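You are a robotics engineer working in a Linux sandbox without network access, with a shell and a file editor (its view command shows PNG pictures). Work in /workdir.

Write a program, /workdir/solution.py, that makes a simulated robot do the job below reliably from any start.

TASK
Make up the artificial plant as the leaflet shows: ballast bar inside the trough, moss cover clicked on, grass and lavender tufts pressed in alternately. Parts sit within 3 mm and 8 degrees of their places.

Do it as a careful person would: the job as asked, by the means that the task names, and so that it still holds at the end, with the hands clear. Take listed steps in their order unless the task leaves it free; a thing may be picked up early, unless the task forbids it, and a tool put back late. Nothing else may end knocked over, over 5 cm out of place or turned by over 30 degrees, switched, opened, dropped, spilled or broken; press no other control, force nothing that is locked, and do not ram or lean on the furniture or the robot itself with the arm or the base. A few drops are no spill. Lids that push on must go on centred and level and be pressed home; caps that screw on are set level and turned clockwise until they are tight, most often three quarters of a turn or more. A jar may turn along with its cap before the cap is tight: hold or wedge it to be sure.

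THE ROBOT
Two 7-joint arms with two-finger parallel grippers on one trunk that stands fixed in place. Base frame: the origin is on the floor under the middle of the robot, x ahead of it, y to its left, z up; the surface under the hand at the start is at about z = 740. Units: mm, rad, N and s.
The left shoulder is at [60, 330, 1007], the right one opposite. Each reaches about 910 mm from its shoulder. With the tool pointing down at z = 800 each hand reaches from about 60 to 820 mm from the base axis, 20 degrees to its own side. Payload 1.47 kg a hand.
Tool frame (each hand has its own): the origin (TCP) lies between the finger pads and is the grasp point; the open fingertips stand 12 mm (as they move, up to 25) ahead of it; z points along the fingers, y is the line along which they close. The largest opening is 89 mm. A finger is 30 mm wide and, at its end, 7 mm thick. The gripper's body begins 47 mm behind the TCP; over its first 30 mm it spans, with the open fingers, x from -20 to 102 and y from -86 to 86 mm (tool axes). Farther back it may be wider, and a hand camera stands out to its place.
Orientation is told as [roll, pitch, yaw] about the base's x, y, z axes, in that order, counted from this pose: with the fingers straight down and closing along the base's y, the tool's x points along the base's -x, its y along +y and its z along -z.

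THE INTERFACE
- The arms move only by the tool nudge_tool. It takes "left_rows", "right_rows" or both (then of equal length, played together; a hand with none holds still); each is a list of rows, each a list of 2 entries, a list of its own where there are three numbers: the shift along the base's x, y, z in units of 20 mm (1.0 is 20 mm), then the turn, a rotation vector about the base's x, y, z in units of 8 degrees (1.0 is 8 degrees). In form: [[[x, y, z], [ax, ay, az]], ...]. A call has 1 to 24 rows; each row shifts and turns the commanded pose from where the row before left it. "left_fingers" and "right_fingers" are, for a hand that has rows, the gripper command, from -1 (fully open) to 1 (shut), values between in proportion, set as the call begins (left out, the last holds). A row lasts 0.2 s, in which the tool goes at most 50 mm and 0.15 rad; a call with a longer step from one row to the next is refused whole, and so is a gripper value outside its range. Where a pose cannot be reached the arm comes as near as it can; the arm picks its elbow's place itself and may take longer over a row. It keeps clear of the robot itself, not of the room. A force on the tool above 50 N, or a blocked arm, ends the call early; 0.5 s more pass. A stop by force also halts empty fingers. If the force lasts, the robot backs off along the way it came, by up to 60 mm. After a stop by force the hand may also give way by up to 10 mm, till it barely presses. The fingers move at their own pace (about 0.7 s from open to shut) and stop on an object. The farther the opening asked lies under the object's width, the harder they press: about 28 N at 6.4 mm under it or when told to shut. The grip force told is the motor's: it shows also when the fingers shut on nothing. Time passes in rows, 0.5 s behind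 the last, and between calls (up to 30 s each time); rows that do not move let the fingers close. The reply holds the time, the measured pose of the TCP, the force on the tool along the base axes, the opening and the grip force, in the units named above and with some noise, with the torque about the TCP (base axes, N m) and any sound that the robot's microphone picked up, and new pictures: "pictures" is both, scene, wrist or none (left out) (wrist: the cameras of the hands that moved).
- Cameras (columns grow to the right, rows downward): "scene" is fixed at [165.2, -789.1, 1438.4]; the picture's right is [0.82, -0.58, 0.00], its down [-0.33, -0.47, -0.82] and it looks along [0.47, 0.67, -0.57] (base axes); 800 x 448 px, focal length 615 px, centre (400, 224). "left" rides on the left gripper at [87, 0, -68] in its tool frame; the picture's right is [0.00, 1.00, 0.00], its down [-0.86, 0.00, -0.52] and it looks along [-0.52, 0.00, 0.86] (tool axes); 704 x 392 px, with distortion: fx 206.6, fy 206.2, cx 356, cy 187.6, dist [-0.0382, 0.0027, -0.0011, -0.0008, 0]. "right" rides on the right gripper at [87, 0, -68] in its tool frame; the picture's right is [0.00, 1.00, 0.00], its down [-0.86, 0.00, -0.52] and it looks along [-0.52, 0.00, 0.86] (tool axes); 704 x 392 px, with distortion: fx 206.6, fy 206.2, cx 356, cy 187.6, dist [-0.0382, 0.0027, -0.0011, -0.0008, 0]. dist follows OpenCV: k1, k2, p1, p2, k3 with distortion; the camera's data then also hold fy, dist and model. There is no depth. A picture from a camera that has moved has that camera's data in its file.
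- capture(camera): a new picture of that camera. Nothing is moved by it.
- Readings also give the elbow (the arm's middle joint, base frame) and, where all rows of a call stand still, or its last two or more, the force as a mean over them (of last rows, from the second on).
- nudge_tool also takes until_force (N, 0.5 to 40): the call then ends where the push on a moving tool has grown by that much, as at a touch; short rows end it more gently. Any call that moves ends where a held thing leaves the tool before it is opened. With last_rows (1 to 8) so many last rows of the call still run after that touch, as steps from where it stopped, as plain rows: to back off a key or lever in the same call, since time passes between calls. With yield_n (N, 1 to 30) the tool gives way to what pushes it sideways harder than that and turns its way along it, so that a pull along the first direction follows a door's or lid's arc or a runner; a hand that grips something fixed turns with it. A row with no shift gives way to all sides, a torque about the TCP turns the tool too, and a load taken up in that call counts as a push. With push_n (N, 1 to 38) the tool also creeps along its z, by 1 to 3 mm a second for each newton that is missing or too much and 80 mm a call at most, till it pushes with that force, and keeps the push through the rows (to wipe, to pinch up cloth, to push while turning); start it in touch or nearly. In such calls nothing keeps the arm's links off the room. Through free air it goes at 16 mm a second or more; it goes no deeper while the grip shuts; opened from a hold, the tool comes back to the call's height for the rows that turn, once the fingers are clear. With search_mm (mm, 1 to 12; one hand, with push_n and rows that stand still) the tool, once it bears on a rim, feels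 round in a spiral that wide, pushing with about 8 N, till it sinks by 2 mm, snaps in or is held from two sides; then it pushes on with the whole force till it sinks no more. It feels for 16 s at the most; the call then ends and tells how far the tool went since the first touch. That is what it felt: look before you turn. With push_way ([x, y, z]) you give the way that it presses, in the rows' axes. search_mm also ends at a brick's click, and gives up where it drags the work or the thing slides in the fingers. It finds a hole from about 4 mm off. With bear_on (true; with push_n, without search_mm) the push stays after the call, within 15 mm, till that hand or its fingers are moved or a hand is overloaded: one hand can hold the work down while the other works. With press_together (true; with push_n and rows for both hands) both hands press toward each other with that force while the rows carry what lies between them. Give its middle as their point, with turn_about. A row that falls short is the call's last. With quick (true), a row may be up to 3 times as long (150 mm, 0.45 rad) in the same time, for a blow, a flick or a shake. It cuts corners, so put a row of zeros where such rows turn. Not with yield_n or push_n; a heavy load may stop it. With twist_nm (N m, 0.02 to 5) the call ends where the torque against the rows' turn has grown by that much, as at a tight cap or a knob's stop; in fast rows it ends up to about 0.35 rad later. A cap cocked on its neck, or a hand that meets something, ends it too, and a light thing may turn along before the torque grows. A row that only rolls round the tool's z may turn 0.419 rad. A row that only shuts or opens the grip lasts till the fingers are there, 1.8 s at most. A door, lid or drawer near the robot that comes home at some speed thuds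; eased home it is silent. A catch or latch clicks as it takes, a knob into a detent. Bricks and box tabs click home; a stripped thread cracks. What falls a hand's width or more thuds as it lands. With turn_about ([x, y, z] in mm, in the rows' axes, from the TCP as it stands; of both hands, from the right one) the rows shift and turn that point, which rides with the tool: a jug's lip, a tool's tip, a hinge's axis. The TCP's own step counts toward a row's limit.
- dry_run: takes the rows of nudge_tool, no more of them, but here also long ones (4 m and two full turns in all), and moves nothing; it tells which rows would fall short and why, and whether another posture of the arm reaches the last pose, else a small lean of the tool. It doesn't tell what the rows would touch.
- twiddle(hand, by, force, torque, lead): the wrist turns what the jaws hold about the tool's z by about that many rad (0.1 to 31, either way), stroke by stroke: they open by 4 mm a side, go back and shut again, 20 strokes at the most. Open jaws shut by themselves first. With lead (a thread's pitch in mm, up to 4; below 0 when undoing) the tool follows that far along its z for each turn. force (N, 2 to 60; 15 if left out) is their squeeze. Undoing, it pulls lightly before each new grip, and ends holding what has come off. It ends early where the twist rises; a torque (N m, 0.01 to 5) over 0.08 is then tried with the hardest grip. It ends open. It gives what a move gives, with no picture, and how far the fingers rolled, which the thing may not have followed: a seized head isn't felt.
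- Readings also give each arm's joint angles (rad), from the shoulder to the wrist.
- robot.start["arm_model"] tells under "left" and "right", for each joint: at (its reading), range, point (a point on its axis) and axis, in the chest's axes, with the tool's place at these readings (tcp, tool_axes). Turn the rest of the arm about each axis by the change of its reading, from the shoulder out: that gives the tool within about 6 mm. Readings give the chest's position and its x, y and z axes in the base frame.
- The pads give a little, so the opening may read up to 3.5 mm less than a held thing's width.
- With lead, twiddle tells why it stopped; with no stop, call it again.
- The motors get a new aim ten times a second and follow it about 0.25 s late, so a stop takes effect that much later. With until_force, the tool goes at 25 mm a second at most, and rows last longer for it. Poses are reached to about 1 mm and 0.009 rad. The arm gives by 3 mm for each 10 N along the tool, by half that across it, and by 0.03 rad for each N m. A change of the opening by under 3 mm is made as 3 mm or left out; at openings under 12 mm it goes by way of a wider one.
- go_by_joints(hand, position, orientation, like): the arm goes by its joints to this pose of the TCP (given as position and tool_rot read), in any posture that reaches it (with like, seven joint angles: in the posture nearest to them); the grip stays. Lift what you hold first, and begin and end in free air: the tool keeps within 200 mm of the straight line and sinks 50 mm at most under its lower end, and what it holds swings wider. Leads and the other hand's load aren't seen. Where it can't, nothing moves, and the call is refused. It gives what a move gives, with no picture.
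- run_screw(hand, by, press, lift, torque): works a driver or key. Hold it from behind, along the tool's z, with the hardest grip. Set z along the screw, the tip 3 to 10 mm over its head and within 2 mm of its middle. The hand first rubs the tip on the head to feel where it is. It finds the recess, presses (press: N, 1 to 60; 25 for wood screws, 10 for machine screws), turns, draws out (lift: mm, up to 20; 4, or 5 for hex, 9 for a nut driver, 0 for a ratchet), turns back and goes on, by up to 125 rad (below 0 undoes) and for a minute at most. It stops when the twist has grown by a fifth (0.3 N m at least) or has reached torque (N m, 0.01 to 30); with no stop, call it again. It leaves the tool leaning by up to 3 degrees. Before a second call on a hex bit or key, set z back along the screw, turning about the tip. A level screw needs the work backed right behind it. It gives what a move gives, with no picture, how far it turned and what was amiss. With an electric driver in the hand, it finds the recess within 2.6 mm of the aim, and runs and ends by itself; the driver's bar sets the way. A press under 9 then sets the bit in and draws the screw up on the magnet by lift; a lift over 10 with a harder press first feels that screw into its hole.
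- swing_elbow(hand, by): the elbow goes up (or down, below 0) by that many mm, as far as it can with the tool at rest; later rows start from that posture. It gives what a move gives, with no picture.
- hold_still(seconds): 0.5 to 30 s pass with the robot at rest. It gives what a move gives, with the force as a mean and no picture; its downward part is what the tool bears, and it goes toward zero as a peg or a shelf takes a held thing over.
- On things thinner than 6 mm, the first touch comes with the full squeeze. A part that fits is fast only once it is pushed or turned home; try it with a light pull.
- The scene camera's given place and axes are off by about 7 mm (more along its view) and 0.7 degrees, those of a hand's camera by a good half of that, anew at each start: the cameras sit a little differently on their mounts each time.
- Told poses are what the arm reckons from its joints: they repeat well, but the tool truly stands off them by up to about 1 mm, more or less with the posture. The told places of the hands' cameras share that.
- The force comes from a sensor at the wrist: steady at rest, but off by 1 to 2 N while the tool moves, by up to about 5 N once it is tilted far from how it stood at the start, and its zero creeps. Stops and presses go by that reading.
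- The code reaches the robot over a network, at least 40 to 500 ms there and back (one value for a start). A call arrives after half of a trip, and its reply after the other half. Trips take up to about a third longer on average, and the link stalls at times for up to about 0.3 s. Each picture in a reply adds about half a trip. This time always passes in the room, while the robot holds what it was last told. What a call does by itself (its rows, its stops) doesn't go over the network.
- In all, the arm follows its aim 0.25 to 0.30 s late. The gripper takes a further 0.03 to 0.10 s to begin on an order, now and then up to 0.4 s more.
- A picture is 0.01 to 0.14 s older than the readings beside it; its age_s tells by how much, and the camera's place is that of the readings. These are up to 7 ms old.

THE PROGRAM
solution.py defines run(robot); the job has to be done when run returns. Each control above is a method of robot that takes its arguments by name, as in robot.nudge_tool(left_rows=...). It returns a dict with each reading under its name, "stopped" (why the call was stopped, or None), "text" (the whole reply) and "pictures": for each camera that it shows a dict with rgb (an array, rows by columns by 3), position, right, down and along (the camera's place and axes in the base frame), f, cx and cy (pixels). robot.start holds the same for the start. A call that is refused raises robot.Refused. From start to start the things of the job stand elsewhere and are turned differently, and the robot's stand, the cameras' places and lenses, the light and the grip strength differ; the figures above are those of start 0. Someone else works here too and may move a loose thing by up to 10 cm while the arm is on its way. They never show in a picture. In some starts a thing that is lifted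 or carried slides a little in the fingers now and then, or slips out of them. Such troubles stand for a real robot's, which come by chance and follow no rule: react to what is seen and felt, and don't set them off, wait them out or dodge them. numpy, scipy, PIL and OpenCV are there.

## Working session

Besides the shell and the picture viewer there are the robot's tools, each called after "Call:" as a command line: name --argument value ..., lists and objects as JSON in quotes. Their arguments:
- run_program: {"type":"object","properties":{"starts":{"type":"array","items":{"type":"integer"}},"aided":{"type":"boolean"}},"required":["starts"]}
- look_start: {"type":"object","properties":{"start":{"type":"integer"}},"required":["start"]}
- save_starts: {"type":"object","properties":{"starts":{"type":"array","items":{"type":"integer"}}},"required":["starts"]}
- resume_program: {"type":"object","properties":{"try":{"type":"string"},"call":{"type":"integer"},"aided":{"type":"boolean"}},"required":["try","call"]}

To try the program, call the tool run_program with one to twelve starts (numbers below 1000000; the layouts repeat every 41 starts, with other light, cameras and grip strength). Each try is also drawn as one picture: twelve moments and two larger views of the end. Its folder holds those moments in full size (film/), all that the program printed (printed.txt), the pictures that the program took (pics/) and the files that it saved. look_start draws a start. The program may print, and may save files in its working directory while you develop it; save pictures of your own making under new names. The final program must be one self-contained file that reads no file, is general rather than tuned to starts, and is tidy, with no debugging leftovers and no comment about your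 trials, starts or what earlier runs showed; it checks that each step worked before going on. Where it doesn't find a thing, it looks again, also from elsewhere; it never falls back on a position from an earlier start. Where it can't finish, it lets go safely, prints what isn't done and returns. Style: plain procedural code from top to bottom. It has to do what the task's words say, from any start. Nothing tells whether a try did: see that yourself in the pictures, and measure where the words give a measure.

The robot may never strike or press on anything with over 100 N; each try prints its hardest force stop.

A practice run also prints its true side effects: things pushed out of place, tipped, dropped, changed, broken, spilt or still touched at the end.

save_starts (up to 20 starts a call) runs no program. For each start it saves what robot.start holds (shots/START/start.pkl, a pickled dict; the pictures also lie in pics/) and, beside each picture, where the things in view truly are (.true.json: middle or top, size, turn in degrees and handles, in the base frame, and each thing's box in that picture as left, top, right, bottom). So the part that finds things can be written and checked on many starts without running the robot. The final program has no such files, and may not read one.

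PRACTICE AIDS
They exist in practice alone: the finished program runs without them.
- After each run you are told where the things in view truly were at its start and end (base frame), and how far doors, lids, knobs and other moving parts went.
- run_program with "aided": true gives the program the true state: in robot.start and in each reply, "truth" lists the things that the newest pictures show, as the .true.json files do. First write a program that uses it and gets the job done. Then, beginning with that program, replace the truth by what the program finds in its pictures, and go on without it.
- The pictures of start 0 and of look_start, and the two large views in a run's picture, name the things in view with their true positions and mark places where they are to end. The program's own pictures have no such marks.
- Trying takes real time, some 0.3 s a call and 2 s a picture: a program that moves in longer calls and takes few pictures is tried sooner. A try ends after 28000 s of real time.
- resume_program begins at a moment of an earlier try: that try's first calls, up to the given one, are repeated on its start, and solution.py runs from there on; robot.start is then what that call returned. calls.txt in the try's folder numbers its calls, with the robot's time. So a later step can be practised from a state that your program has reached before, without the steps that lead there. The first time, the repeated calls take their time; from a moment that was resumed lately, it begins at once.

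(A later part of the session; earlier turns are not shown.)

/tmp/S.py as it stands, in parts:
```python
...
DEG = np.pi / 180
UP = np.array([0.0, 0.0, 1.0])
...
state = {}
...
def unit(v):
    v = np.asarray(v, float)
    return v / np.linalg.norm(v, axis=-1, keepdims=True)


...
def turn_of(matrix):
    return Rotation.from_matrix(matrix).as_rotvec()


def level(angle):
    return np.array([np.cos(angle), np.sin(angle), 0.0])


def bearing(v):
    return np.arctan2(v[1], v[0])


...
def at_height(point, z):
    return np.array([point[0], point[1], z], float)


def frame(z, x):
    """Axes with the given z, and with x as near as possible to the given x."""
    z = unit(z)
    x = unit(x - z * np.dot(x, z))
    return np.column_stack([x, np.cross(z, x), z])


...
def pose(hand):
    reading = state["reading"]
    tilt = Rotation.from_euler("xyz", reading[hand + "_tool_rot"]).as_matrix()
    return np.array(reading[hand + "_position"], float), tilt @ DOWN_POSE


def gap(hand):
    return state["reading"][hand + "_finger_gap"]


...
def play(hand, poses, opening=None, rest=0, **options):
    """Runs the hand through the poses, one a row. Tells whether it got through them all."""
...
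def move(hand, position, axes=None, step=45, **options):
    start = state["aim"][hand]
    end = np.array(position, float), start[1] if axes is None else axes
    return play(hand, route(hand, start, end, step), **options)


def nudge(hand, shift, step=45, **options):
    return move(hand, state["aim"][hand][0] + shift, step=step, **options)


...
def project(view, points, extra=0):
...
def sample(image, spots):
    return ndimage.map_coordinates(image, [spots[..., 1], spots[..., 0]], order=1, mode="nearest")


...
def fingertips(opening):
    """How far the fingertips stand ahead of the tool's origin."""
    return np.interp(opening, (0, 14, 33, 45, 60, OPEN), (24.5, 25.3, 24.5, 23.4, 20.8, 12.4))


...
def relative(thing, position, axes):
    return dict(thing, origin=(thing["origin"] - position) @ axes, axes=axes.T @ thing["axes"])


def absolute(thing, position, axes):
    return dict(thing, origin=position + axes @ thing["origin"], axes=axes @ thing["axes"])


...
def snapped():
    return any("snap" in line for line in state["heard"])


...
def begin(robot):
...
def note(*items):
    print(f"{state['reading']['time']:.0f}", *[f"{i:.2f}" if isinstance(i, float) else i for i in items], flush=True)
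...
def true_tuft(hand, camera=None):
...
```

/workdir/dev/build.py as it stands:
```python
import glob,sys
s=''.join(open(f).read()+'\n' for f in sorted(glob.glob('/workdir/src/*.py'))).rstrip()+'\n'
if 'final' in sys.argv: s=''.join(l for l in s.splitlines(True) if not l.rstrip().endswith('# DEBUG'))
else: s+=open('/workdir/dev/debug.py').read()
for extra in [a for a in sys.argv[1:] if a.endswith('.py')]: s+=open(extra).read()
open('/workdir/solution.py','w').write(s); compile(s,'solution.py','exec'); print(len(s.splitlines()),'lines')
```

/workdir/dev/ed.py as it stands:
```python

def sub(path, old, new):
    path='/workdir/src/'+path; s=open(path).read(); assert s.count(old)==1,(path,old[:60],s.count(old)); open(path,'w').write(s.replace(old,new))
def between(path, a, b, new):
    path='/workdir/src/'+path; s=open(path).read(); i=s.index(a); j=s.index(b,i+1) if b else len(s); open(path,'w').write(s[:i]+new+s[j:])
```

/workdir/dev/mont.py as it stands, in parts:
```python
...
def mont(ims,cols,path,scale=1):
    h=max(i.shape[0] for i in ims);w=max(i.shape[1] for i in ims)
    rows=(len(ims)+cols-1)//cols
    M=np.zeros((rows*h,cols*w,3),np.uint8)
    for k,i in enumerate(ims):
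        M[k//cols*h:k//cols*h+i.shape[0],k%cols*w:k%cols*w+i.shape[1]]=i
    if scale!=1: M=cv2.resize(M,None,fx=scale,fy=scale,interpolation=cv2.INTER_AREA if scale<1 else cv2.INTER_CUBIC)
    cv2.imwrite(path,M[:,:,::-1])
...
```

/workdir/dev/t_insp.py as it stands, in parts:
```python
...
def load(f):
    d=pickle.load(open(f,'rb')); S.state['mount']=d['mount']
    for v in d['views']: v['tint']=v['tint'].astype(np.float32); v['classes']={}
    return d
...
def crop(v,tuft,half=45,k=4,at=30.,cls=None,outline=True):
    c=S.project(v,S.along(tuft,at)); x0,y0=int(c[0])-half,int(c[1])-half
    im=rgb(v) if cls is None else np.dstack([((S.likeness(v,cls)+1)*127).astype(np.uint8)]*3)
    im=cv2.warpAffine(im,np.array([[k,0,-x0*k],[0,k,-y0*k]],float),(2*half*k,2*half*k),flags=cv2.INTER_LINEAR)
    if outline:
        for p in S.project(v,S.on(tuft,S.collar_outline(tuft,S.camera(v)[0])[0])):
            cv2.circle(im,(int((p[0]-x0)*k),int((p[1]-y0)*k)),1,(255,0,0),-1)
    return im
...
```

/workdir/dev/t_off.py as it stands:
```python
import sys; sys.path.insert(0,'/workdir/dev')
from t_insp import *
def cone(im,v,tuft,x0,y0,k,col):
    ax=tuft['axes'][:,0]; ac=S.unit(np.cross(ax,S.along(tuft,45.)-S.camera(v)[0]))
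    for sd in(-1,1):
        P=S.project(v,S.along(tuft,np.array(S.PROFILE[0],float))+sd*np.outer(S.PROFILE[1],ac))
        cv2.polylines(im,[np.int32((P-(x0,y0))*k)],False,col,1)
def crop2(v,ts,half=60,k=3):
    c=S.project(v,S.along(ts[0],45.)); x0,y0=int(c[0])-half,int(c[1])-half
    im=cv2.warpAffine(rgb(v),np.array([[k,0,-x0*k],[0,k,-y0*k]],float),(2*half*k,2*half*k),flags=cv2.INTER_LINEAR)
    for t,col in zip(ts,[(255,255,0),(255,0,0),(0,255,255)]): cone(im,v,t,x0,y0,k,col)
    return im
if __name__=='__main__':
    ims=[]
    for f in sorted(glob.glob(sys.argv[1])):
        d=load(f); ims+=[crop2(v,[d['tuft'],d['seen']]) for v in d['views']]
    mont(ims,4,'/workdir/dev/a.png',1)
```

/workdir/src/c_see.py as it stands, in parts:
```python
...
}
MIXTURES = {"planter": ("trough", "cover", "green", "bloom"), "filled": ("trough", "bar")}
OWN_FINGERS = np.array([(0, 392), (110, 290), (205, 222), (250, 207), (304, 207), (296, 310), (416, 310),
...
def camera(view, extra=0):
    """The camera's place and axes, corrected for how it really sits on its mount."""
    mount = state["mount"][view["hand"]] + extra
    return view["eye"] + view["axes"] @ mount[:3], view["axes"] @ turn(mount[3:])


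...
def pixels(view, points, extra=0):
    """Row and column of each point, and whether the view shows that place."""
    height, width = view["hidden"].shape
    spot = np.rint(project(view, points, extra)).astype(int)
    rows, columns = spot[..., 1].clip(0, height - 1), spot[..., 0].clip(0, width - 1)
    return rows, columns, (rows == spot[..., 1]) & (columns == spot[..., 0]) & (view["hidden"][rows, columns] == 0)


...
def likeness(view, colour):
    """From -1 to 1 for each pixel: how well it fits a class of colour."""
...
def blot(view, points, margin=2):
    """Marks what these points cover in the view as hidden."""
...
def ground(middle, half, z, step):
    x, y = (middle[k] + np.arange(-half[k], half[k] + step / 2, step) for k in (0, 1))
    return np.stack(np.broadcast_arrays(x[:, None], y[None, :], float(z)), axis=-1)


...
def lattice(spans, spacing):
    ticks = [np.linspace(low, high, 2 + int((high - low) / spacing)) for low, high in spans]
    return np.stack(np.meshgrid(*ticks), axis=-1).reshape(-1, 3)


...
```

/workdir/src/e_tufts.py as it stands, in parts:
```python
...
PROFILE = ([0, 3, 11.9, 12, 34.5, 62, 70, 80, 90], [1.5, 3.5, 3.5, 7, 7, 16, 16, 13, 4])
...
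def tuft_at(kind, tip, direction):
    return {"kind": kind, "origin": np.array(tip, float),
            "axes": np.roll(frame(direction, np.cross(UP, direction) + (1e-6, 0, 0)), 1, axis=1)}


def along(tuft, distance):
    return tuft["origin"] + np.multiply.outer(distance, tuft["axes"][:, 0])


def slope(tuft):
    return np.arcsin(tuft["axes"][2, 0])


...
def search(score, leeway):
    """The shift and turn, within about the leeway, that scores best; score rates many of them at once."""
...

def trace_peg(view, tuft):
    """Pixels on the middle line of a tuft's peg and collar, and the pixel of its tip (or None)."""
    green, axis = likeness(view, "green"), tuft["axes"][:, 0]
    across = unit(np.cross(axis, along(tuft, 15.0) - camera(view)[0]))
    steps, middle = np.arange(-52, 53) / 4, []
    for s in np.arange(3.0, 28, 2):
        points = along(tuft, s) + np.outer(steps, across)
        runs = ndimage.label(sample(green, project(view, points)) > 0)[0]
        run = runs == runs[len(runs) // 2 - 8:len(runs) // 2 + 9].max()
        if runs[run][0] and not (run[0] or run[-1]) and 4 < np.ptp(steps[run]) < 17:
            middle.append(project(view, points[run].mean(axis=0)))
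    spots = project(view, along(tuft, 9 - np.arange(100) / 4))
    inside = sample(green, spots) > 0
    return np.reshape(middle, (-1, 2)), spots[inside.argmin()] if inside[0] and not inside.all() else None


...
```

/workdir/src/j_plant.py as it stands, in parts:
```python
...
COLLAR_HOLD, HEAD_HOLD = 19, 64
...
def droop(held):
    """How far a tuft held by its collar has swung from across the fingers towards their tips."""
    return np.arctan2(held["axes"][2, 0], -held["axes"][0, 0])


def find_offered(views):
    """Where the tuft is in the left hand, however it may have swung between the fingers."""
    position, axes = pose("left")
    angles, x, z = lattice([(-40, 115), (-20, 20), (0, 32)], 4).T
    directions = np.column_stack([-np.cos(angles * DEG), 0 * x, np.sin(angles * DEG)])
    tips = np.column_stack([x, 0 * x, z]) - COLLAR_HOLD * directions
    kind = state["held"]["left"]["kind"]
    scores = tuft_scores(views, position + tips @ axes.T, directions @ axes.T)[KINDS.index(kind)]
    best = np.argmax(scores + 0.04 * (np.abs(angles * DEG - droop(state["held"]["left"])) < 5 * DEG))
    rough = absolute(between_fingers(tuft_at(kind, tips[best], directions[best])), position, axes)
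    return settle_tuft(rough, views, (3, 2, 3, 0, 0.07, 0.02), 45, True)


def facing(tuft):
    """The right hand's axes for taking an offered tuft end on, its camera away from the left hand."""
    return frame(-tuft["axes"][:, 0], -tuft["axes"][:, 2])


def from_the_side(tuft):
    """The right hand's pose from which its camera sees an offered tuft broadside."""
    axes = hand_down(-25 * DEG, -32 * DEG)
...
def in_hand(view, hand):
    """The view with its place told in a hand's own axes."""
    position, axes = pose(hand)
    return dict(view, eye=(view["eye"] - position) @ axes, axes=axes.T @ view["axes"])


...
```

```bash
cd /workdir; for s in 0 2 3 10 14 37; do echo == $s; grep -E "^[0-9]+ (feel|press|socket)" runs/020_start$s/printed.txt | sed -E 's/True.*//; s/\[.heard: snap.\].*/snap/; s/socket ([0-9]).*/\nS\1/' | awk '{ $1=""; printf "%s |", $0 } /snap/ {print ""}' | sed -E 's/feel \[[^]]*\]//g' | cut -c1-420; done
```

```text
== 0
  [0.2 0.1 6.6] | press 27 snap |
 | |  [ 0.06 -0.01 3.32] |  [ 1.77 -1.55 1.84] |  [-0.26 -1.94 1.86] |  [-2. 0.08 3.75] |  [-0.94 0.64 12.76] | press 17 snap |
 | |  [-1.07 0.22 3.9 ] |  [ 2.26 -1.72 1.99] |  [-0.06 -1.9 1.76] |  [-1.45 -1.33 1.58] |  [-1.91 0.36 12.37] | press 17 snap |
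 | |  [ 0.1 -0.26 3.23] |  [ 1.81 -1.27 2.5 ] |  [ 0.46 -2.22 2.64] |  [-1.66 -0.02 12.98] | press 17 snap |
 | |  [ 0.04 -0.36 3.39] |  [ 1.87 -0.85 2.75] |  [ 0.45 -1.89 2.87] |  [-1.99 -0.92 2.7 ] |  [-1.84 1.22 13.15] | press 17 snap |
 | |  [-0.87 0.74 12.67] | press 17 snap |
 | |  [ 0.81 -0.42 -1.25] |  [ 1.69 -0.71 -1.17] |  [-0.87 -2.2 0.61] |  [-2.04 -1.11 8.73] | press 17 snap |
 | |  [1.18 0.5 2.38] |  [ 0.75 -0.57 1.32] |  [-0.19 -2.2 0.91] |  [-1.58 -1.17 1.2 ] |  [-1.93 1. 1.21] |  [-1.66 2.94 3.68] |  [2.08 0.65 1.35] |  [ 3.41 -1.56 1.43] |  [ 1.2 -3.94 1.09] |  [-0.9 -2.95 1.13] |  [-2.16 -3.36 0.81] |  [-3.99 0.04 0.81] |  [-2.16 2.53 2.91] |  [-2.67 2.77 11.11] | press 17 snap |
== 2
  [ 0.32 -1.02 6.4 ] | press 27 snap |
 | |  [0.81 0.43 0.58] |  [ 0.08 -0.92 0.58] |  [-0.21 -2.01 0.77] |  [-2.48 0.16 11.26] | press 17 snap |
 | |  [-0.71 -0.21 10.32] | press 17 snap |
 | |  [-1.93 -0.41 2.39] |  [ 1.71 -1.93 0.34] |  [-1.4 -0.76 1.81] |  [-3.08 0.04 10.45] | press 17 snap |
 | |  [0.78 0.11 1.08] |  [ 1. -1.71 0.96] |  [-0.54 -1.81 1.29] |  [ 1.22 -0.01 11.53] | press 17 snap |
 | |  [0.15 0.47 0.7 ] |  [ 1.2 -2.3 0.77] |  [-1.86 -1.09 2.34] |  [-3.3 -0.21 10.86] | press 17 snap |
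 | |  [-0.26 0.79 0.62] |  [ 1.35 -1.86 0.58] |  [-0.68 -1.3 1. ] |  [-2.62 -0.04 11.04] | press 17 snap |
 | |  [ 0.97 -0.05 -0.17] |  [ 1.67 -1.6 0.23] |  [-0.94 -1.58 0.84] |  [-1.88 -0.14 10.25] | press 17 snap |
== 3
  [-0.4 -0.73 4.6 ] | press 27 snap |
 | |  [-0.44 -0.13 9.1 ] | press 17 [] [ 620.8 -337. 853.5] [-6.0, 0.0, 17.1] | press 24 snap |
 | |  [0.78 0.67 8.94] | press 17 snap |
 | |  [-0.47 0.4 8.19] | press 17 snap |
 | |  [-0.23 0.82 9.63] | press 17 snap |
 | |  [-0.7 -0.19 9.04] | press 17 snap |
 | |  [-0.09 -1.33 -2.06] |  [0.42 1.56 0.53] |  [0.9 1.69 8.56] | press 17 snap |
 | |  [-0.8 0.57 9.6 ] | press 17 snap |
== 10
  [-0.07 0. 6.8 ] | press 27 snap |
 | |  [-0.27 1.04 12.5 ] | press 17 snap |
 | |  [0.79 0.35 4.51] |  [ 1.96 -0.83 3.12] |  [-0.31 -2.56 1.99] |  [-1.34 -0.99 1.87] |  [-1.48 0.43 1.94] |  [-0.31 2.06 1.99] |  [ 1.31 0.63 11.9 ] | press 17 snap |
 | |  [-0.14 -0.08 11.51] | press 17 snap |
 | |  [-0.65 0.22 11.96] | press 17 snap |
 | |  [-0.51 -0.15 4.37] |  [ 1.43 -0.73 2.53] |  [-0.3 -2.15 2.37] |  [-1.95 0.31 4.74] |  [-2.56 1.05 12.92] | press 17 snap |
 | |  [-1.27 0.28 4.41] |  [ 2.17 -1.03 1.99] |  [-0.76 -1.88 1.88] |  [-2.39 0.51 12.24] | press 17 snap |
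 | |  [-0.5 -0.04 3.94] |  [ 1.75 -1.35 1.67] |  [-0.41 -2.14 1.6 ] |  [-2.49 -1.89 1.46] |  [-2.19 0.52 12.06] | press 17 snap |
== 14
  [-0.04 -0.74 6.6 ] | press 27 snap |
 | |  [-0.55 0.56 2.07] |  [1.03 1.12 1.51] |  [ 2.08 -0.56 1.57] |  [-0.21 -2.9 -0.27] |  [-1.91 -0.75 -0.24] |  [-1.39 0.39 -0.2 ] |  [0.73 1. 2.13] |  [2.84 2.46 0. ] |  [ 3.92 -0.06 -0.49] |  [ 2.81 -2.54 -0.34] |  [ 1. -4.58 -0.3 ] |  [-1.29 -3.63 -0.21] |  [-3.07 -1.54 -0.28] |  [-3.93 0.16 -0.35] |  [-3.21 2.3 -0.47] |  [-0.76 3.48 -0.38] |  [ 1.67 3.26 -0.41] | | |  [-0.13 -0.2 2.03] |  [2.34 1.66 0.16] |  [ 
 | |  [1.09 0.2 1.99] |  [1.51 0.68 1.79] |  [1.41 0.04 2.38] |  [ 0.21 -1.12 10.58] | press 17 snap |
 | |  [ 0.2 -0.98 10.84] | press 17 snap |
 | |  [-0.1 -0.29 10.93] | press 17 snap |
 | |  [-0.51 -0.6 10.82] | press 17 snap |
 | |  [-0.9 -0.34 11.66] | press 17 snap |
 | |  [-0.79 -0.15 10.38] | press 17 snap |
== 37
  [ 0.69 -0.09 2. ] |  [-0.22 -0.79 1.2 ] |  [0.09 0.75 6.4 ] | press 27 snap |
 | |  [-0.38 -0.73 -1.05] |  [ 1.02 -1.4 9.56] | press 17 snap |
 | |  [ 0.79 -0.77 -0.11] |  [ 0.62 -1.01 0.38] |  [-1.06 -1.77 -2.26] |  [-2.42 0.2 -1.9 ] |  [-1.62 1.8 -1.63] |  [ 1.25 1.84 -1.81] |  [ 1.35 -1.14 8.68] | press 17 snap |
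 | |  [ 0.2 -1.35 8.55] | press 17 snap |
 | |  [-0.26 0.21 -2.69] |  [ 0.73 -1.81 7.74] | press 17 snap |
 | |  [-0.87 -1.03 8.08] | press 17 snap |
 | |  [ 0.19 -1.2 3.51] |  [ 0.83 -1.1 9.57] | press 17 snap |
 | |  [-1.03 0.46 -1.15] |  [ 0.99 -2.13 9.13] | press 17 snap |
```

```bash
cd /workdir; grep -n -E "^[0-9]+ (feel|press|socket)" runs/020_start0/printed.txt | head -9 | cut -c1-150; awk '$2>0' runs/020_start0/calls.txt | head -3; grep -n "push_n" runs/020_start0/calls.txt | head -3 | cut -c1-200
```

```text
43:171 feel [0. 0. 0.] [0.2 0.1 6.6] True [0.1, 0.4, 0.9]
44:174 press 27 ['heard: snap'] [ 589.5 -122.1  810.5] [-12.5, -4.3, 26.1]
67:333 socket 0 [0.29 0.42 0.  ] [0] 0.00
68:339 feel [0. 0. 0.] [ 0.06 -0.01  3.32] True [-0.3, 0.1, 0.4]
69:344 feel [ 1.73 -1.   -0.06] [ 1.77 -1.55  1.84] True [0.0, 0.4, 0.5]
70:348 feel [-0.   -2.   -0.06] [-0.26 -1.94  1.86] True [-0.1, 0.4, 0.7]
71:354 feel [-1.73 -1.   -0.  ] [-2.    0.08  3.75] True [-0.2, -0.2, 0.4]
72:360 feel [-1.73  1.    0.06] [-0.94  0.64 12.76] True [-0.3, 0.4, 1.1]
73:362 press 17 ['heard: snap'] [ 440.8 -221.6  852.8] [-5.0, -1.6, 16.4]
1 4.0 s go_by_joints
2 8.0 s go_by_joints
3 9.0 s nudge_tool
```

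```bash
cd /workdir; awk '$2>328 && $2<365' runs/020_start0/calls.txt | tr '\n' ';'; grep -E "^(3[0-3][0-9]) (inspect)" runs/020_start0/printed.txt | cut -c1-200
```

```text
197 328.7 s go_by_joints;198 331.7 s nudge_tool;199 332.7 s nudge_tool;200 332.9 s capture;201 334.8 s nudge_tool;202 336.2 s nudge_tool;203 338.7 s nudge_tool;204 339.8 s nudge_tool;205 341.1 s nudge_tool;206 343.6 s nudge_tool;207 344.9 s nudge_tool;208 346.1 s nudge_tool;209 348.5 s nudge_tool;210 349.7 s nudge_tool;211 350.9 s nudge_tool;212 353.6 s nudge_tool;213 354.8 s nudge_tool;214 356.0 s nudge_tool;215 360.1 s nudge_tool;216 362.5 s nudge_tool;323 inspect [-0.25 -1.05 67.53] [-0.97  0.36 22.56] 2 ('g', [476.0, 4.0, 918.0], 154.0, 1, array([-0.2 , -0.19, 20.7 ]), 32.4, 27.9)
```

```bash
cd /workdir; cat > dev/x_search.py <<'EOF'

def run(robot):
    begin(robot)
    p0, axes = pose("right")
    hole = p0 + axes @ np.array([-1.3, 0.7, 0]) - 7 * UP - 1.8 * UP   # tip on the rim level
    def rel(): return ((pose("right")[0] - hole) @ axes).round(1)
    def tilt():
        t = true_tuft("right"); return t[3], t[4].round(1)
    state["aim"]["right"] = p0, axes
    for mode in ("yield", "search"):
        for off in ((0, 0), (1.8, 0), (0, 1.8), (-1.5, -1.5), (3.5, 0), (0, -3.5)):
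            start = hole + axes @ np.array([*off, 0])
            move("right", start + 7 * UP, axes, step=5, rest=1)
            t0 = state["reading"]["time"]
            move("right", start - 14 * UP, step=1.5, until_force=4)
            a = rel(); state["heard"] = []
            if mode == "yield":
                play("right", [], rest=8, push_n=9, yield_n=1, push_way=[0, 0, -1])
            else:
                play("right", [], rest=4, push_n=9, search_mm=5, push_way=[0, 0, -1])
            r = state["reading"]
            note(mode, off, "touch", a, "end", rel(), turn_of(axes.T @ pose("right")[1]) / DEG, r["right_ft_force"], f"{r['time'] - t0:.1f}s", state["heard"], r["stopped"], tilt())
            if mode == "search": print([l for l in r["text"].splitlines() if "search" in l or "felt" in l or "touch" in l])
            state["aim"]["right"] = pose("right")
            if snapped(): return
            move("right", at_height(pose("right")[0], hole[2] + 7), step=3)
EOF
python3 dev/build.py dev/x_search.py
```

```text
1711 lines
```

Call:
resume_program --try "020_start0" --call 202 --aided true

```text
start 0: the program ran to its end; ended at 515 s after 60 calls; force stops 0; side effects: grass tuft is still touched; picture: runs/021_start0/film.png
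truly, at the start (base frame, mm): plant trough middle [589.0, -123.0, 765.0], turned 0.0 degrees; ballast bar middle [714.0, -403.0, 754.0], turned -108.0 degrees; moss cover middle [574.0, -228.0, 748.0], turned -1.0 degrees; grass tuft middle [444.0, 322.0, 753.0], turned -173.0 degrees; lavender tuft middle [557.0, -2.0, 753.0], turned 3.0 degrees; grass tuft middle [441.0, 6.0, 753.0], turned -74.0 degrees; lavender tuft middle [672.0, 123.0, 753.0], turned 113.0 degrees; grass tuft middle [704.0, 20.0, 753.0], turned -71.0 degrees; lavender tuft middle [705.0, 271.0, 753.0], turned -50.0 degrees; grass tuft middle [385.0, 171.0, 753.0], turned 137.0 degrees; tuft rack middle [550.0, 245.0, 748.0], turned -90.0 degrees
truly, at the end (base frame, mm): plant trough middle [537.0, -279.0, 765.0], turned -30.0 degrees; ballast bar middle [538.0, -279.0, 758.0], turned 150.0 degrees; moss cover middle [537.0, -279.0, 791.0], turned -30.0 degrees; grass tuft middle [433.0, -218.0, 864.0], turned 106.0 degrees; lavender tuft middle [557.0, -2.0, 753.0], turned 3.0 degrees; grass tuft middle [441.0, 6.0, 753.0], turned -74.0 degrees; lavender tuft middle [672.0, 123.0, 753.0], turned 113.0 degrees; grass tuft middle [704.0, 20.0, 753.0], turned -71.0 degrees; lavender tuft middle [705.0, 271.0, 753.0], turned -50.0 degrees; grass tuft middle [385.0, 171.0, 753.0], turned 137.0 degrees; tuft rack middle [550.0, 245.0, 748.0], turned -90.0 degrees
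343 yield (0, 0) touch [ 0.1 -0.2  9.8] end [ 0.2 -0.3 10.3] [-0.17  0.4   0.13] [-1.2, 0.4, 9.1] 5.7s [] None (1, array([-0.1, -0.4, 21. ]))
352 yield (1.8, 0) touch [0.2 1.1 9.9] end [ 0.3  0.9 10.4] [-0.11 -0.18  0.11] [-1.1, 0.6, 9.3] 5.3s [] None (1, array([-0.5, -0.3, 21. ]))
361 yield (0, 1.8) touch [-0.9  2.7 10.3] end [-0.6  2.4 10.5] [-0.07 -0.1  -0.4 ] [0.0, 0.0, 8.8] 5.3s [] None (0, array([ 0. , -0.4, 20.9]))
368 yield (-1.5, -1.5) touch [-2.8 -0.2 -0.7] end [-1.7 -0.  -0.5] [-0.28 -0.    0.11] [-0.8, 0.2, 9.0] 4.1s [] None (1, array([ 0.3, -0.9, 20.9]))
376 yield (3.5, 0) touch [ 2.2  1.5 -0.7] end [ 2.7  1.5 -0.6] [-0.4  -0.29  0.1 ] [-0.7, 0.7, 8.5] 4.0s [] None (1, array([-0.3,  0. , 20.9]))
382 yield (0, -3.5) touch [-1.2 -2.2 -0.9] end [ 0.  -3.1 -0.4] [-0.68 -0.29  0.16] [-0.7, -0.5, 9.1] 3.7s [] None (2, array([-0.1,  0.2, 20.7]))
404 search (0, 0) touch [-2.3  1.7 -0.2] end [-4.9  6.7  0.6] [0.41 0.38 0.64] [2.4, 1.9, 9.1] 19.0s [] None (2, array([-0.7, -0.3, 20.1]))
['the right tool went since the first touch: [-5.7, -3.1, -0.6]']
427 search (1.8, 0) touch [0.5 3.6 2.5] end [ 3.4 -0.8 11.7] [-1.2  -0.4  -0.02] [-4.1, -3.4, 7.4] 19.5s [] None (7, array([-1.2,  1. , 18.7]))
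['the right tool went since the first touch: [4.5, 2.0, -0.6]']
450 search (0, 1.8) touch [-0.1  0.3  1.8] end [ 3.  -4.6  4.3] [ 0.69 -0.12  0.11] [-1.8, 0.6, 7.5] 19.6s [] None (10, array([-2.3,  1.6, 16. ]))
['the right tool went since the first touch: [4.3, 2.7, -2.3]']
474 search (-1.5, -1.5) touch [-1.7 -0.8  4.2] end [ 4.1 -3.   9. ] [ 0.3  -0.06 -2.01] [0.6, 3.2, 4.6] 19.7s [] None (19, array([-6. ,  3.4, 13.4]))
['the right tool went since the first touch: [5.5, -0.8, -4.7]']
498 search (3.5, 0) touch [3.6 2.8 9.1] end [ 9.5 -1.  16.5] [-0.64  0.36 -3.71] [0.3, 0.3, 5.4] 20.4s [] None (30, array([-9.5,  4.2,  8.9]))
['the right tool went since the first touch: [5.8, 0.3, -7.1]']
512 stopped stopped in row 4 (right hand): it sank and bears again, or is held from two 33.10 [ 445.4 -221.5  841.1]
512 search (0, -3.5) touch [-0.6 -2.2 16.6] end [ 5.8 -3.2 23. ] [-0.72 -2.15 -0.88] [-0.5, -0.2, 0.9] 9.9s [] stopped in row 4 (right hand): it sank and bears again, or is held from two sides; the commanded pose is now the measured one (40, array([-12.5,   4.1,   7. ]))
['the right tool went since the first touch: [5.2, -2.3, -6.0]']
```

```bash
cd /workdir; cat > dev/x_search.py <<'EOF'

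def run(robot):
    begin(robot)
    p0, axes = pose("right")
    hole = p0 + axes @ np.array([-1.3, 1.2, 0]) - 7 * UP - 1.8 * UP   # tip on the rim level
    def rel(): return ((pose("right")[0] - hole) @ axes).round(1)
    def tilt():
        t = true_tuft("right"); return t[3], t[4].round(1)
    state["aim"]["right"] = p0, axes
    for mode in ("yield", "plain"):
        for radius in (1.7, 2.4):
          for angle in (0, 90, 180, 270):
            off = (radius * level(angle * DEG)).round(1)
            start = hole + axes @ off
            move("right", start + 7 * UP, axes, step=5, rest=1)
            miss = (pose("right")[0] - start) * (1, 1, 0)
            t0 = state["reading"]["time"]
            move("right", start - miss - 14 * UP, step=1.5, until_force=4)
            a = rel(); state["heard"] = []
            if a[2] < 7:
                if mode == "yield":
                    play("right", [], rest=8, push_n=9, yield_n=1, push_way=[0, 0, -1])
                else:
                    nudge("right", -12 * UP, step=1, until_force=9)
            r = state["reading"]
            note(mode, off[:2], "touch", a, "end", rel(), r["right_ft_force"], f"{r['time'] - t0:.1f}s", state["heard"], tilt())
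            state["aim"]["right"] = pose("right")
            if snapped(): return
            move("right", at_height(pose("right")[0], hole[2] + 7), step=3)
EOF
python3 dev/build.py dev/x_search.py
```

```text
1714 lines
```

Call:
resume_program --try "020_start0" --call 202 --aided true

```text
start 0: the program ran to its end; ended at 452 s after 77 calls; force stops 0; side effects: grass tuft is still touched; picture: runs/022_start0/film.png
truly, at the start (base frame, mm): plant trough middle [589.0, -123.0, 765.0], turned 0.0 degrees; ballast bar middle [714.0, -403.0, 754.0], turned -108.0 degrees; moss cover middle [574.0, -228.0, 748.0], turned -1.0 degrees; grass tuft middle [444.0, 322.0, 753.0], turned -173.0 degrees; lavender tuft middle [557.0, -2.0, 753.0], turned 3.0 degrees; grass tuft middle [441.0, 6.0, 753.0], turned -74.0 degrees; lavender tuft middle [672.0, 123.0, 753.0], turned 113.0 degrees; grass tuft middle [704.0, 20.0, 753.0], turned -71.0 degrees; lavender tuft middle [705.0, 271.0, 753.0], turned -50.0 degrees; grass tuft middle [385.0, 171.0, 753.0], turned 137.0 degrees; tuft rack middle [550.0, 245.0, 748.0], turned -90.0 degrees
truly, at the end (base frame, mm): plant trough middle [539.0, -280.0, 765.0], turned -30.0 degrees; ballast bar middle [539.0, -280.0, 758.0], turned 150.0 degrees; moss cover middle [539.0, -280.0, 791.0], turned -30.0 degrees; grass tuft middle [432.0, -216.0, 854.0], turned 103.0 degrees; lavender tuft middle [557.0, -2.0, 753.0], turned 3.0 degrees; grass tuft middle [441.0, 6.0, 753.0], turned -74.0 degrees; lavender tuft middle [672.0, 123.0, 753.0], turned 113.0 degrees; grass tuft middle [704.0, 20.0, 753.0], turned -71.0 degrees; grass tuft middle [385.0, 171.0, 753.0], turned 137.0 degrees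; tuft rack middle [550.0, 245.0, 748.0], turned -90.0 degrees
342 yield [1.7 0. ] touch [ 1.  -0.4  2.1] end [ 1.7 -0.8 10.3] [-0.8, 1.1, 7.4] 4.8s [] (3, array([-0.3, -0.1, 21. ]))
350 yield [0.  1.7] touch [-1.3  3.4 -0.4] end [-0.3  2.8 -0.2] [0.0, 0.8, 8.0] 4.0s [] (3, array([-0. , -0.4, 20.7]))
357 yield [-1.7  0. ] touch [-2.9  1.2 -0.3] end [-1.4  0.8 -0.1] [0.6, -0.3, 8.5] 3.9s [] (5, array([-1.1, -0.4, 20.5]))
363 yield [-0.  -1.7] touch [-2.1 -0.2 -0.4] end [-0.2 -0.8 -0.2] [0.7, -0.2, 8.4] 3.8s [] (6, array([-0.7,  0.3, 20.5]))
370 yield [2.4 0. ] touch [ 0.8  1.2 -0.3] end [3.4 0.6 0.2] [0.2, -0.5, 9.8] 3.7s [] (7, array([-1.5, -0.4, 20.1]))
377 yield [0.  2.4] touch [-1.8  4.   0. ] end [-0.1  3.5  0.2] [-0.1, 0.1, 8.8] 3.8s [] (8, array([-1.8,  0. , 20.4]))
383 yield [-2.4  0. ] touch [-4.4  1.7  0.1] end [-2.1  1.6  0.8] [0.3, 0.5, 8.6] 3.8s [] (10, array([-2.9,  0.3, 19.8]))
390 yield [-0.  -2.4] touch [-1.3 -1.1  0.4] end [ 0.4 -1.5  0.6] [1.1, -0.3, 8.2] 3.9s [] (12, array([-2.7,  0.4, 20.8]))
397 plain [1.7 0. ] touch [-0.   1.3  0.7] end [0.8 1.3 1.3] [0.0, 0.0, 0.7] 3.8s [] (15, array([-4.2, -0.3, 20.2]))
404 plain [0.  1.7] touch [0.  1.7 1.5] end [0.3 1.7 2.1] [0.1, 0.4, 0.6] 4.7s [] (18, array([-4.5, -0. , 19.4]))
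412 plain [-1.7  0. ] touch [-1.5 -0.1  2.1] end [-1.1 -0.7  2.8] [-0.2, 0.6, 1.1] 4.7s [] (20, array([-5.2,  1. , 19.7]))
421 plain [-0.  -1.7] touch [ 0.  -1.8  3.2] end [ 1.2 -2.3  4.2] [-0.2, 0.0, 0.4] 5.1s [] (24, array([-6.2,  0.6, 19.2]))
429 plain [2.4 0. ] touch [ 2.4 -0.1  5.2] end [3.2 0.1 6.6] [0.4, 0.0, 1.2] 5.5s [] (29, array([-8. ,  0.6, 18.9]))
436 plain [0.  2.4] touch [-0.2  2.1  7.3] end [-0.2  2.1  7.3] [-0.1, 0.3, 0.4] 3.3s [] (30, array([-8. ,  0.4, 18.3]))
443 plain [-2.4  0. ] touch [-2.8 -0.2  8.2] end [-2.8 -0.2  8.2] [-0.2, 0.2, 0.7] 3.6s [] (30, array([-8.7,  1. , 18.4]))
450 plain [-0.  -2.4] touch [ 0.7 -2.8  7.5] end [ 0.7 -2.8  7.5] [-0.4, 0.0, 0.9] 3.3s [] (30, array([-8.3,  0.6, 18. ]))
```

```bash
cd /workdir; python3 - <<'EOF'
import sys; sys.path.insert(0,'dev')
from ed import *
sub('c_see.py','''MIXTURES = {"planter": ("trough", "cover", "green", "bloom"), "filled": ("trough", "bar")}''',
'''MIXTURES = {"planter": ("trough", "cover", "green", "bloom"), "filled": ("trough", "bar"),
            "grass": ("green",), "lavender": ("green", "bloom")}''')
sub('e_tufts.py','''def trace_peg(view, tuft):''','''def silhouette(views, tuft):
    """A function that rates guesses near a tuft's place by how much of the plant's colour they cover in the views."""
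    sights, middle = [], along(tuft, 30.0)
    for view in views:
        eye = camera(view)[0]
        plane = middle + ground((0, 0), (75, 75), 0, 2.5).reshape(-1, 3) @ frame(middle - eye, (1, 2, 3)).T
        rows, columns, seen = pixels(view, plane)
        sights.append((eye, unit(plane[seen] - eye).T, likeness(view, tuft["kind"])[rows, columns][seen]))

    def score(tips, directions):
        total = np.zeros(len(tips))
        for eye, rays, colour in sights:
            start = tips - eye
            start_ray, axis_ray, start_axis = start @ rays, directions @ rays, np.sum(start * directions, axis=1)[:, None]
            s = ((start_ray * axis_ray - start_axis) / (1.001 - axis_ray ** 2)).clip(3, 72)
            squared = np.sum(start ** 2, axis=1)[:, None] + s * (2 * start_axis + s) - (start_ray + s * axis_ray) ** 2
            total += (0.5 + (np.interp(s, *PROFILE) - np.sqrt(np.abs(squared))) / 4).clip(0, 1) @ colour
        return total / (280 * len(views))

    return score


def trace_peg(view, tuft):''')
between('j_plant.py','def find_offered(views):','def facing(tuft):','''def find_offered(views):
    """Where the tuft is in the left hand, however it may have swung between the fingers."""
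    position, axes = pose("left")
    held, pad = state["held"]["left"], gap("left") / 2
    views = [in_hand(view, "left") for view in views]
    side = np.sign(camera(views[0])[0][1])
    blot(views[0], lattice([(-15, 15), (side * pad, side * (pad + 9)), (-30, fingertips(2 * pad))], 60), 1)
    score = silhouette(views, held)

    def guesses(changes):
        angles = droop(held) + changes[:, 4]
        directions = unit(np.column_stack([-np.cos(angles), changes[:, 5], np.sin(angles)]))
        return along(held, float(COLLAR_HOLD)) + changes[:, :3] - COLLAR_HOLD * directions, directions

    change = search(lambda changes: score(*guesses(changes)), np.array([2.5, 1, 2.5, 0, 0.6, 0.03]))
    (tip,), (direction,) = guesses(change[None])
    return dict(absolute(tuft_at(held["kind"], tip, direction), position, axes), score=score(tip[None], direction[None])[0])


''')
EOF
cat > dev/t_off2.py <<'EOF'
import sys,time; sys.path.insert(0,'/workdir/dev')
from t_off import *
from scipy.spatial.transform import Rotation
ims=[]
for f in sorted(glob.glob(sys.argv[1])):
    d=load(f); p,a=d['left']
    S.state['reading']={'left_position':p,'left_tool_rot':Rotation.from_matrix(a@S.DOWN_POSE).as_euler('xyz'),'left_finger_gap':13.9}
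    S.state['held']={'left':S.relative(d['tuft'],p,a)}
    t0=time.time(); seen=S.find_offered(d['views']); dt=time.time()-t0
    ts=sorted([t for t in d['truth'] or [] if 'tuft' in t['name'] and 'rack' not in t['name']],key=lambda t:np.linalg.norm(p-t['centre']))
    t=ts[0]
    print(f[5:].replace('_offered.pkl','').replace('keep_',''),seen['kind'][0],f"q{seen['score']:.2f} slope {S.slope(seen)/S.DEG:.0f} old {S.slope(d['seen'])/S.DEG:.0f} exp {S.slope(d['tuft'])/S.DEG:.0f} true {90-t['tilt']} h{S.bearing(seen['axes'][:,0])/S.DEG:.0f}",'err',(S.along(seen,45.)-t['centre']).round(0),'old',(S.along(d['seen'],45.)-t['centre']).round(0),'exp',(S.along(d['tuft'],45.)-t['centre']).round(0),f'{dt:.1f}s')
    ims+=[crop2(v,[d['tuft'],seen],k=2) for v in d['views']]
mont(ims[:24],6,'/workdir/dev/a.png',1)
EOF
python3 dev/t_off2.py 'runs/020_*/keep_*_offered.pkl'
```

```text
020_start0/01 g q0.57 slope 65 old 65 exp 65 true 65 h-89 err [ 1.  2. -6.] old [ 2.  1. -3.] exp [-0.  2. -2.] 0.4s
020_start0/03 g q0.52 slope 64 old 67 exp 65 true 63 h-89 err [ 1.  4. -6.] old [ 1.  4. -6.] exp [-0.  3. -2.] 0.3s
020_start0/05 g q0.55 slope 63 old 66 exp 65 true 65 h-88 err [ 0.  4. -6.] old [ 0.  4. -5.] exp [-0.  4. -4.] 0.3s
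020_start0/07 g q0.50 slope 67 old 63 exp 65 true 64 h-88 err [ 0.  3. -6.] old [ 0.  1. -7.] exp [-0.  2. -3.] 0.3s
020_start10/01 g q0.63 slope 62 old 61 exp 65 true 63 h-90 err [-0.  5. -9.] old [ 1.  4. -6.] exp [ -0.   7. -12.] 0.3s
020_start10/03 g q0.55 slope 64 old 63 exp 65 true 64 h-91 err [-0.  5. -7.] old [ 0.  3. -5.] exp [ 0.  3. -5.] 0.3s
020_start10/05 g q0.52 slope 65 old 64 exp 65 true 64 h-88 err [ 0.  2. -3.] old [-0.  1. -2.] exp [ 0.  1. -1.] 0.5s
020_start10/07 g q0.53 slope 64 old 65 exp 65 true 65 h-88 err [ 1.  2. -6.] old [ 1.  2. -4.] exp [ 1.  1. -1.] 0.4s
020_start14/01 g q0.59 slope 64 old 63 exp 65 true 64 h-89 err [ 0.  2. -5.] old [-0.  0. -4.] exp [-0.  3. -4.] 0.5s
020_start14/03 g q0.62 slope 63 old 66 exp 65 true 65 h-88 err [ 1.  2. -4.] old [ 2. -1. -0.] exp [ 0.  3. -1.] 0.4s
020_start14/05 g q0.56 slope 63 old 63 exp 65 true 64 h-89 err [ 0.  1. -4.] old [ 1.  1. -4.] exp [ 1.  3. -1.] 0.4s
020_start14/07 g q0.57 slope 64 old 63 exp 65 true 63 h-88 err [ 1.  2. -4.] old [ 1.  0. -4.] exp [ 0.  3. -1.] 0.4s
020_start18/01 g q0.53 slope 63 old 31 exp 65 true 63 h-92 err [-0.  1. -5.] old [4. 6. 1.] exp [ 0.  2. -2.] 0.4s
020_start18/02 g q0.48 slope 69 old 71 exp 65 true 83 h-92 err [ -1.   7. -10.] old [-2.  2. -8.] exp [ 0.  6. -3.] 0.4s
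020_start18/04 g q0.52 slope 62 old 45 exp 65 true 64 h-91 err [-0.  2. -6.] old [-5.  4. -6.] exp [ 0.  3. -3.] 0.3s
020_start18/05 g q0.61 slope 74 old 78 exp 65 true 83 h-92 err [ -1.   3. -10.] old [-1. -3. -5.] exp [-0.  1. -6.] 0.4s
020_start18/06 g q0.57 slope 68 old 71 exp 65 true 71 h-92 err [-1.  2. -8.] old [-1. -1. -3.] exp [-0. -1. -7.] 0.4s
020_start18/08 g q0.49 slope 64 old 26 exp 65 true 65 h-90 err [ 1.  2. -5.] old [ 2. 10.  4.] exp [ 1.  3. -0.] 0.5s
020_start2/01 g q0.53 slope 64 old 65 exp 65 true 63 h-89 err [ 0.  2. -7.] old [ 1.  0. -6.] exp [ 0.  3. -4.] 0.4s
020_start2/03 g q0.56 slope 64 old 64 exp 65 true 63 h-89 err [ 0.  1. -6.] old [ 1. -2. -2.] exp [ 0.  3. -3.] 0.4s
020_start2/05 g q0.55 slope 63 old 68 exp 65 true 64 h-91 err [ 0.  2. -6.] old [-1.  1. -5.] exp [-0.  3. -2.] 0.4s
020_start2/07 g q0.51 slope 63 old 67 exp 65 true 65 h-90 err [ 1.  2. -6.] old [ 0. -1. -3.] exp [ 1.  3. -2.] 0.4s
020_start3/01 g q0.58 slope 63 old 64 exp 65 true 64 h-89 err [-0.  1. -6.] old [-1. -1. -4.] exp [ 0.  2. -4.] 0.4s
020_start3/03 g q0.57 slope 62 old 64 exp 65 true 64 h-88 err [ 1.  1. -4.] old [-1. -0. -4.] exp [ 1.  1. -3.] 0.5s
020_start3/05 g q0.62 slope 63 old 64 exp 65 true 64 h-89 err [-0.  2. -5.] old [-0. -1. -3.] exp [ 0.  2. -2.] 0.4s
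020_start3/07 g q0.57 slope 62 old 65 exp 65 true 64 h-92 err [-0.  1. -5.] old [-1.  0. -3.] exp [ 0.  2. -2.] 0.4s
020_start37/01 g q0.58 slope 62 old 64 exp 65 true 64 h-93 err [-1.  2. -4.] old [-3.  3. -4.] exp [ 1.  2. -1.] 0.4s
020_start37/03 g q0.62 slope 65 old 65 exp 65 true 65 h-91 err [-1.  3. -4.] old [-0. -1.  1.] exp [-0.  3. -3.] 0.3s
020_start37/05 g q0.60 slope 65 old 66 exp 65 true 66 h-90 err [-1.  1. -4.] old [-1.  2. -4.] exp [-0.  2. -2.] 0.3s
020_start37/07 g q0.61 slope 65 old 67 exp 65 true 66 h-91 err [-0.  2. -6.] old [-2.  2. -5.] exp [ 0.  2. -6.] 0.5s
```

```bash
cd /workdir; python3 dev/t_off2.py 'runs/020_start18/keep_*_offered.pkl' >/dev/null; python3 - <<'EOF'
import sys; sys.path.insert(0,'/workdir/dev')
from t_off import *
import cv2
a=cv2.imread('/workdir/dev/a.png')[:,:,::-1]
ims=[]
for f in sorted(glob.glob('runs/020_start18/keep_*_offered.pkl')):
    d=load(f)
    ims+=[crop(v,d['tuft'],half=60,k=2,at=45.,cls='green',outline=False) for v in d['views']]
mont(ims,6,'/workdir/dev/b.png',1)
b=cv2.imread('/workdir/dev/b.png'); a=cv2.imread('/workdir/dev/a.png'); cv2.imwrite('/workdir/dev/a.png',np.vstack([a,b]))
EOF
```

```text
(no output)
```

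View /workdir/dev/a.png

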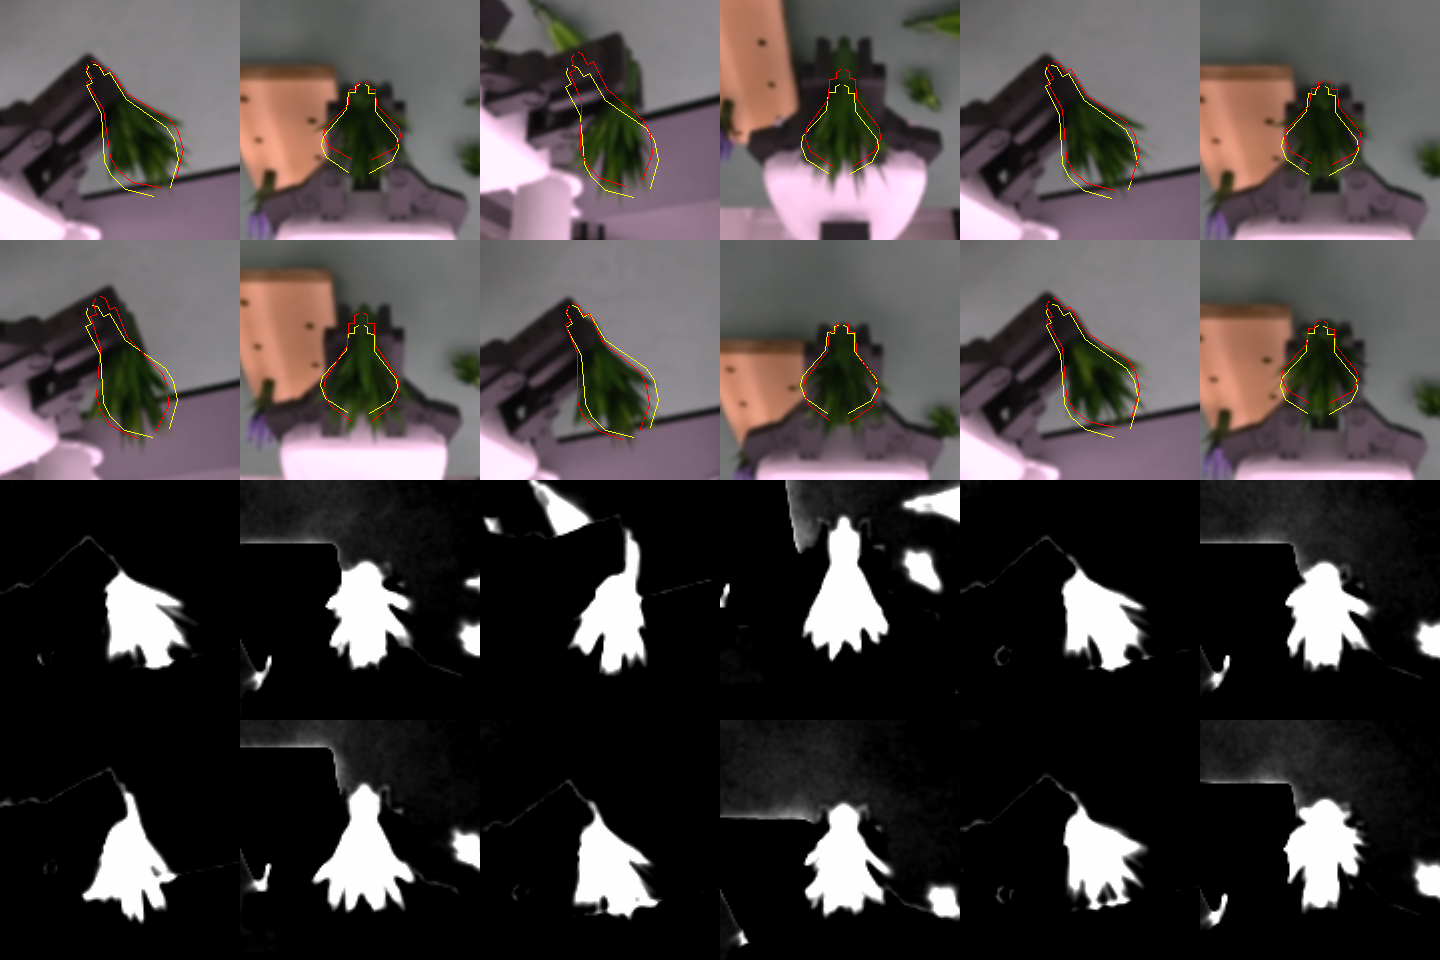

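```bash
cd /workdir; python3 - <<'EOF'
import sys; sys.path.insert(0,'/workdir/dev')
from t_off import *
acc={'grass':[], 'lavender':[]}
for f in sorted(glob.glob('runs/0[12]*/keep_*_inspect.pkl')):
    d=load(f); t=d['held']
    if t.get('agree',0)<2: continue
    for v in d['views'][:3]:
        ax=t['axes'][:,0]; ac=S.unit(np.cross(ax,S.along(t,45.)-S.camera(v)[0]))
        s,u=np.meshgrid(np.arange(-10,110.),np.arange(-35,36.))
        P=t['origin']+s[...,None]*ax+u[...,None]*ac
        acc[t['kind']].append(S.sample(S.likeness(v,t['kind']),S.project(v,P))>0)
ims=[]
for k,a in acc.items():
    print(k,len(a))
    if a:
        m=np.mean(a,axis=0); ims.append(np.dstack([(m*255).astype(np.uint8)]*3))
        print([(s,round((m[:,s+10]>0.4).sum()/2)) for s in range(0,100,6)])
acc=[]
for f in sorted(glob.glob('runs/0[12]*/keep_*_offered.pkl')):
    d=load(f); p,a=d['left']; t=d['tuft']
    ts=sorted([t for t in d['truth'] or [] if 'tuft' in t['name'] and 'rack' not in t['name']],key=lambda t:np.linalg.norm(p-t['centre']))
    if not ts or abs(90-ts[0]['tilt']-S.slope(t)/S.DEG)>3: continue
    t=dict(t,origin=np.array(ts[0]['centre'])-47*t['axes'][:,0]); v=d['views'][0]
    ax=t['axes'][:,0]; ac=S.unit(np.cross(ax,S.along(t,45.)-S.camera(v)[0]))
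    s,u=np.meshgrid(np.arange(-10,110.),np.arange(-35,36.))
    acc.append((t['kind'],S.sample(S.likeness(v,t['kind']),S.project(v,t['origin']+s[...,None]*ax+u[...,None]*ac))>0))
for k in S.KINDS:
    a=[m for kk,m in acc if kk==k]; print(k,len(a))
    if a:
        m=np.mean(a,axis=0); ims.append(np.dstack([(m*255).astype(np.uint8)]*3))
        print([(s,round((m[:,s+10]>0.4).sum()/2)) for s in range(0,100,6)])
mont(ims,4,'/workdir/dev/a.png',3)
EOF
python3 - <<'EOF'
import json,glob
f=sorted(glob.glob('/workdir/shots/0/pics/*scene*.true.json'))[0]
for t in json.load(open(f)) if isinstance(json.load(open(f)),list) else json.load(open(f))['things']:
    if 'tuft' in t['name']: print(t)
EOF
```

```text
grass 84
[(0, 2), (6, 3), (12, 6), (18, 6), (24, 6), (30, 6), (36, 7), (42, 10), (48, 11), (54, 10), (60, 10), (66, 9), (72, 0), (78, 0), (84, 0), (90, 0), (96, 0)]
lavender 3
[(0, 2), (6, 2), (12, 6), (18, 6), (24, 6), (30, 5), (36, 7), (42, 8), (48, 4), (54, 4), (60, 2), (66, 4), (72, 4), (78, 2), (84, 0), (90, 0), (96, 0)]
grass 34
[(0, 0), (6, 0), (12, 0), (18, 0), (24, 3), (30, 8), (36, 8), (42, 10), (48, 12), (54, 15), (60, 17), (66, 18), (72, 16), (78, 12), (84, 5), (90, 0), (96, 0)]
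lavender 2
[(0, 0), (6, 0), (12, 0), (18, 4), (24, 6), (30, 6), (36, 12), (42, 10), (48, 10), (54, 16), (60, 16), (66, 12), (72, 13), (78, 10), (84, 8), (90, 6), (96, 2)]
{'name': 'grass tuft', 'centre': [444.0, 322.0, 753.0], 'size': [33.0, 33.0, 90.0], 'yaw': -173.0, 'tilt': 79, 'foot_top_z': [722.0, 784.0], 'box': [186, 191, 210, 220]}
{'name': 'lavender tuft', 'centre': [557.0, -2.0, 753.0], 'size': [33.0, 33.0, 90.0], 'yaw': 3.0, 'tilt': 79, 'foot_top_z': [722.0, 784.0], 'box': [310, 256, 347, 277]}
{'name': 'grass tuft', 'centre': [441.0, 6.0, 753.0], 'size': [33.0, 33.0, 90.0], 'yaw': -74.0, 'tilt': 79, 'foot_top_z': [724.0, 782.0], 'box': [244, 277, 287, 305]}
{'name': 'lavender tuft', 'centre': [672.0, 123.0, 753.0], 'size': [33.0, 33.0, 90.0], 'yaw': 113.0, 'tilt': 79, 'foot_top_z': [728.0, 778.0], 'box': [332, 195, 362, 227]}
{'name': 'grass tuft', 'centre': [704.0, 20.0, 753.0], 'size': [33.0, 33.0, 90.0], 'yaw': -71.0, 'tilt': 79, 'foot_top_z': [727.0, 779.0], 'box': [370, 222, 402, 246]}
{'name': 'lavender tuft', 'centre': [705.0, 271.0, 753.0], 'size': [33.0, 33.0, 90.0], 'yaw': -50.0, 'tilt': 79, 'foot_top_z': [726.0, 780.0], 'box': [318, 170, 331, 185]}
{'name': 'grass tuft', 'centre': [385.0, 171.0, 753.0], 'size': [33.0, 33.0, 90.0], 'yaw': 137.0, 'tilt': 80, 'foot_top_z': [725.0, 781.0], 'box': [189, 234, 213, 271]}
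{'name': 'tuft rack', 'centre': [550.0, 245.0, 748.0], 'size': [210.0, 96.0, 17.0], 'yaw': -90.0, 'tilt': 0, 'foot_top_z': [740.0, 757.0], 'box': [222, 179, 295, 243]}
```

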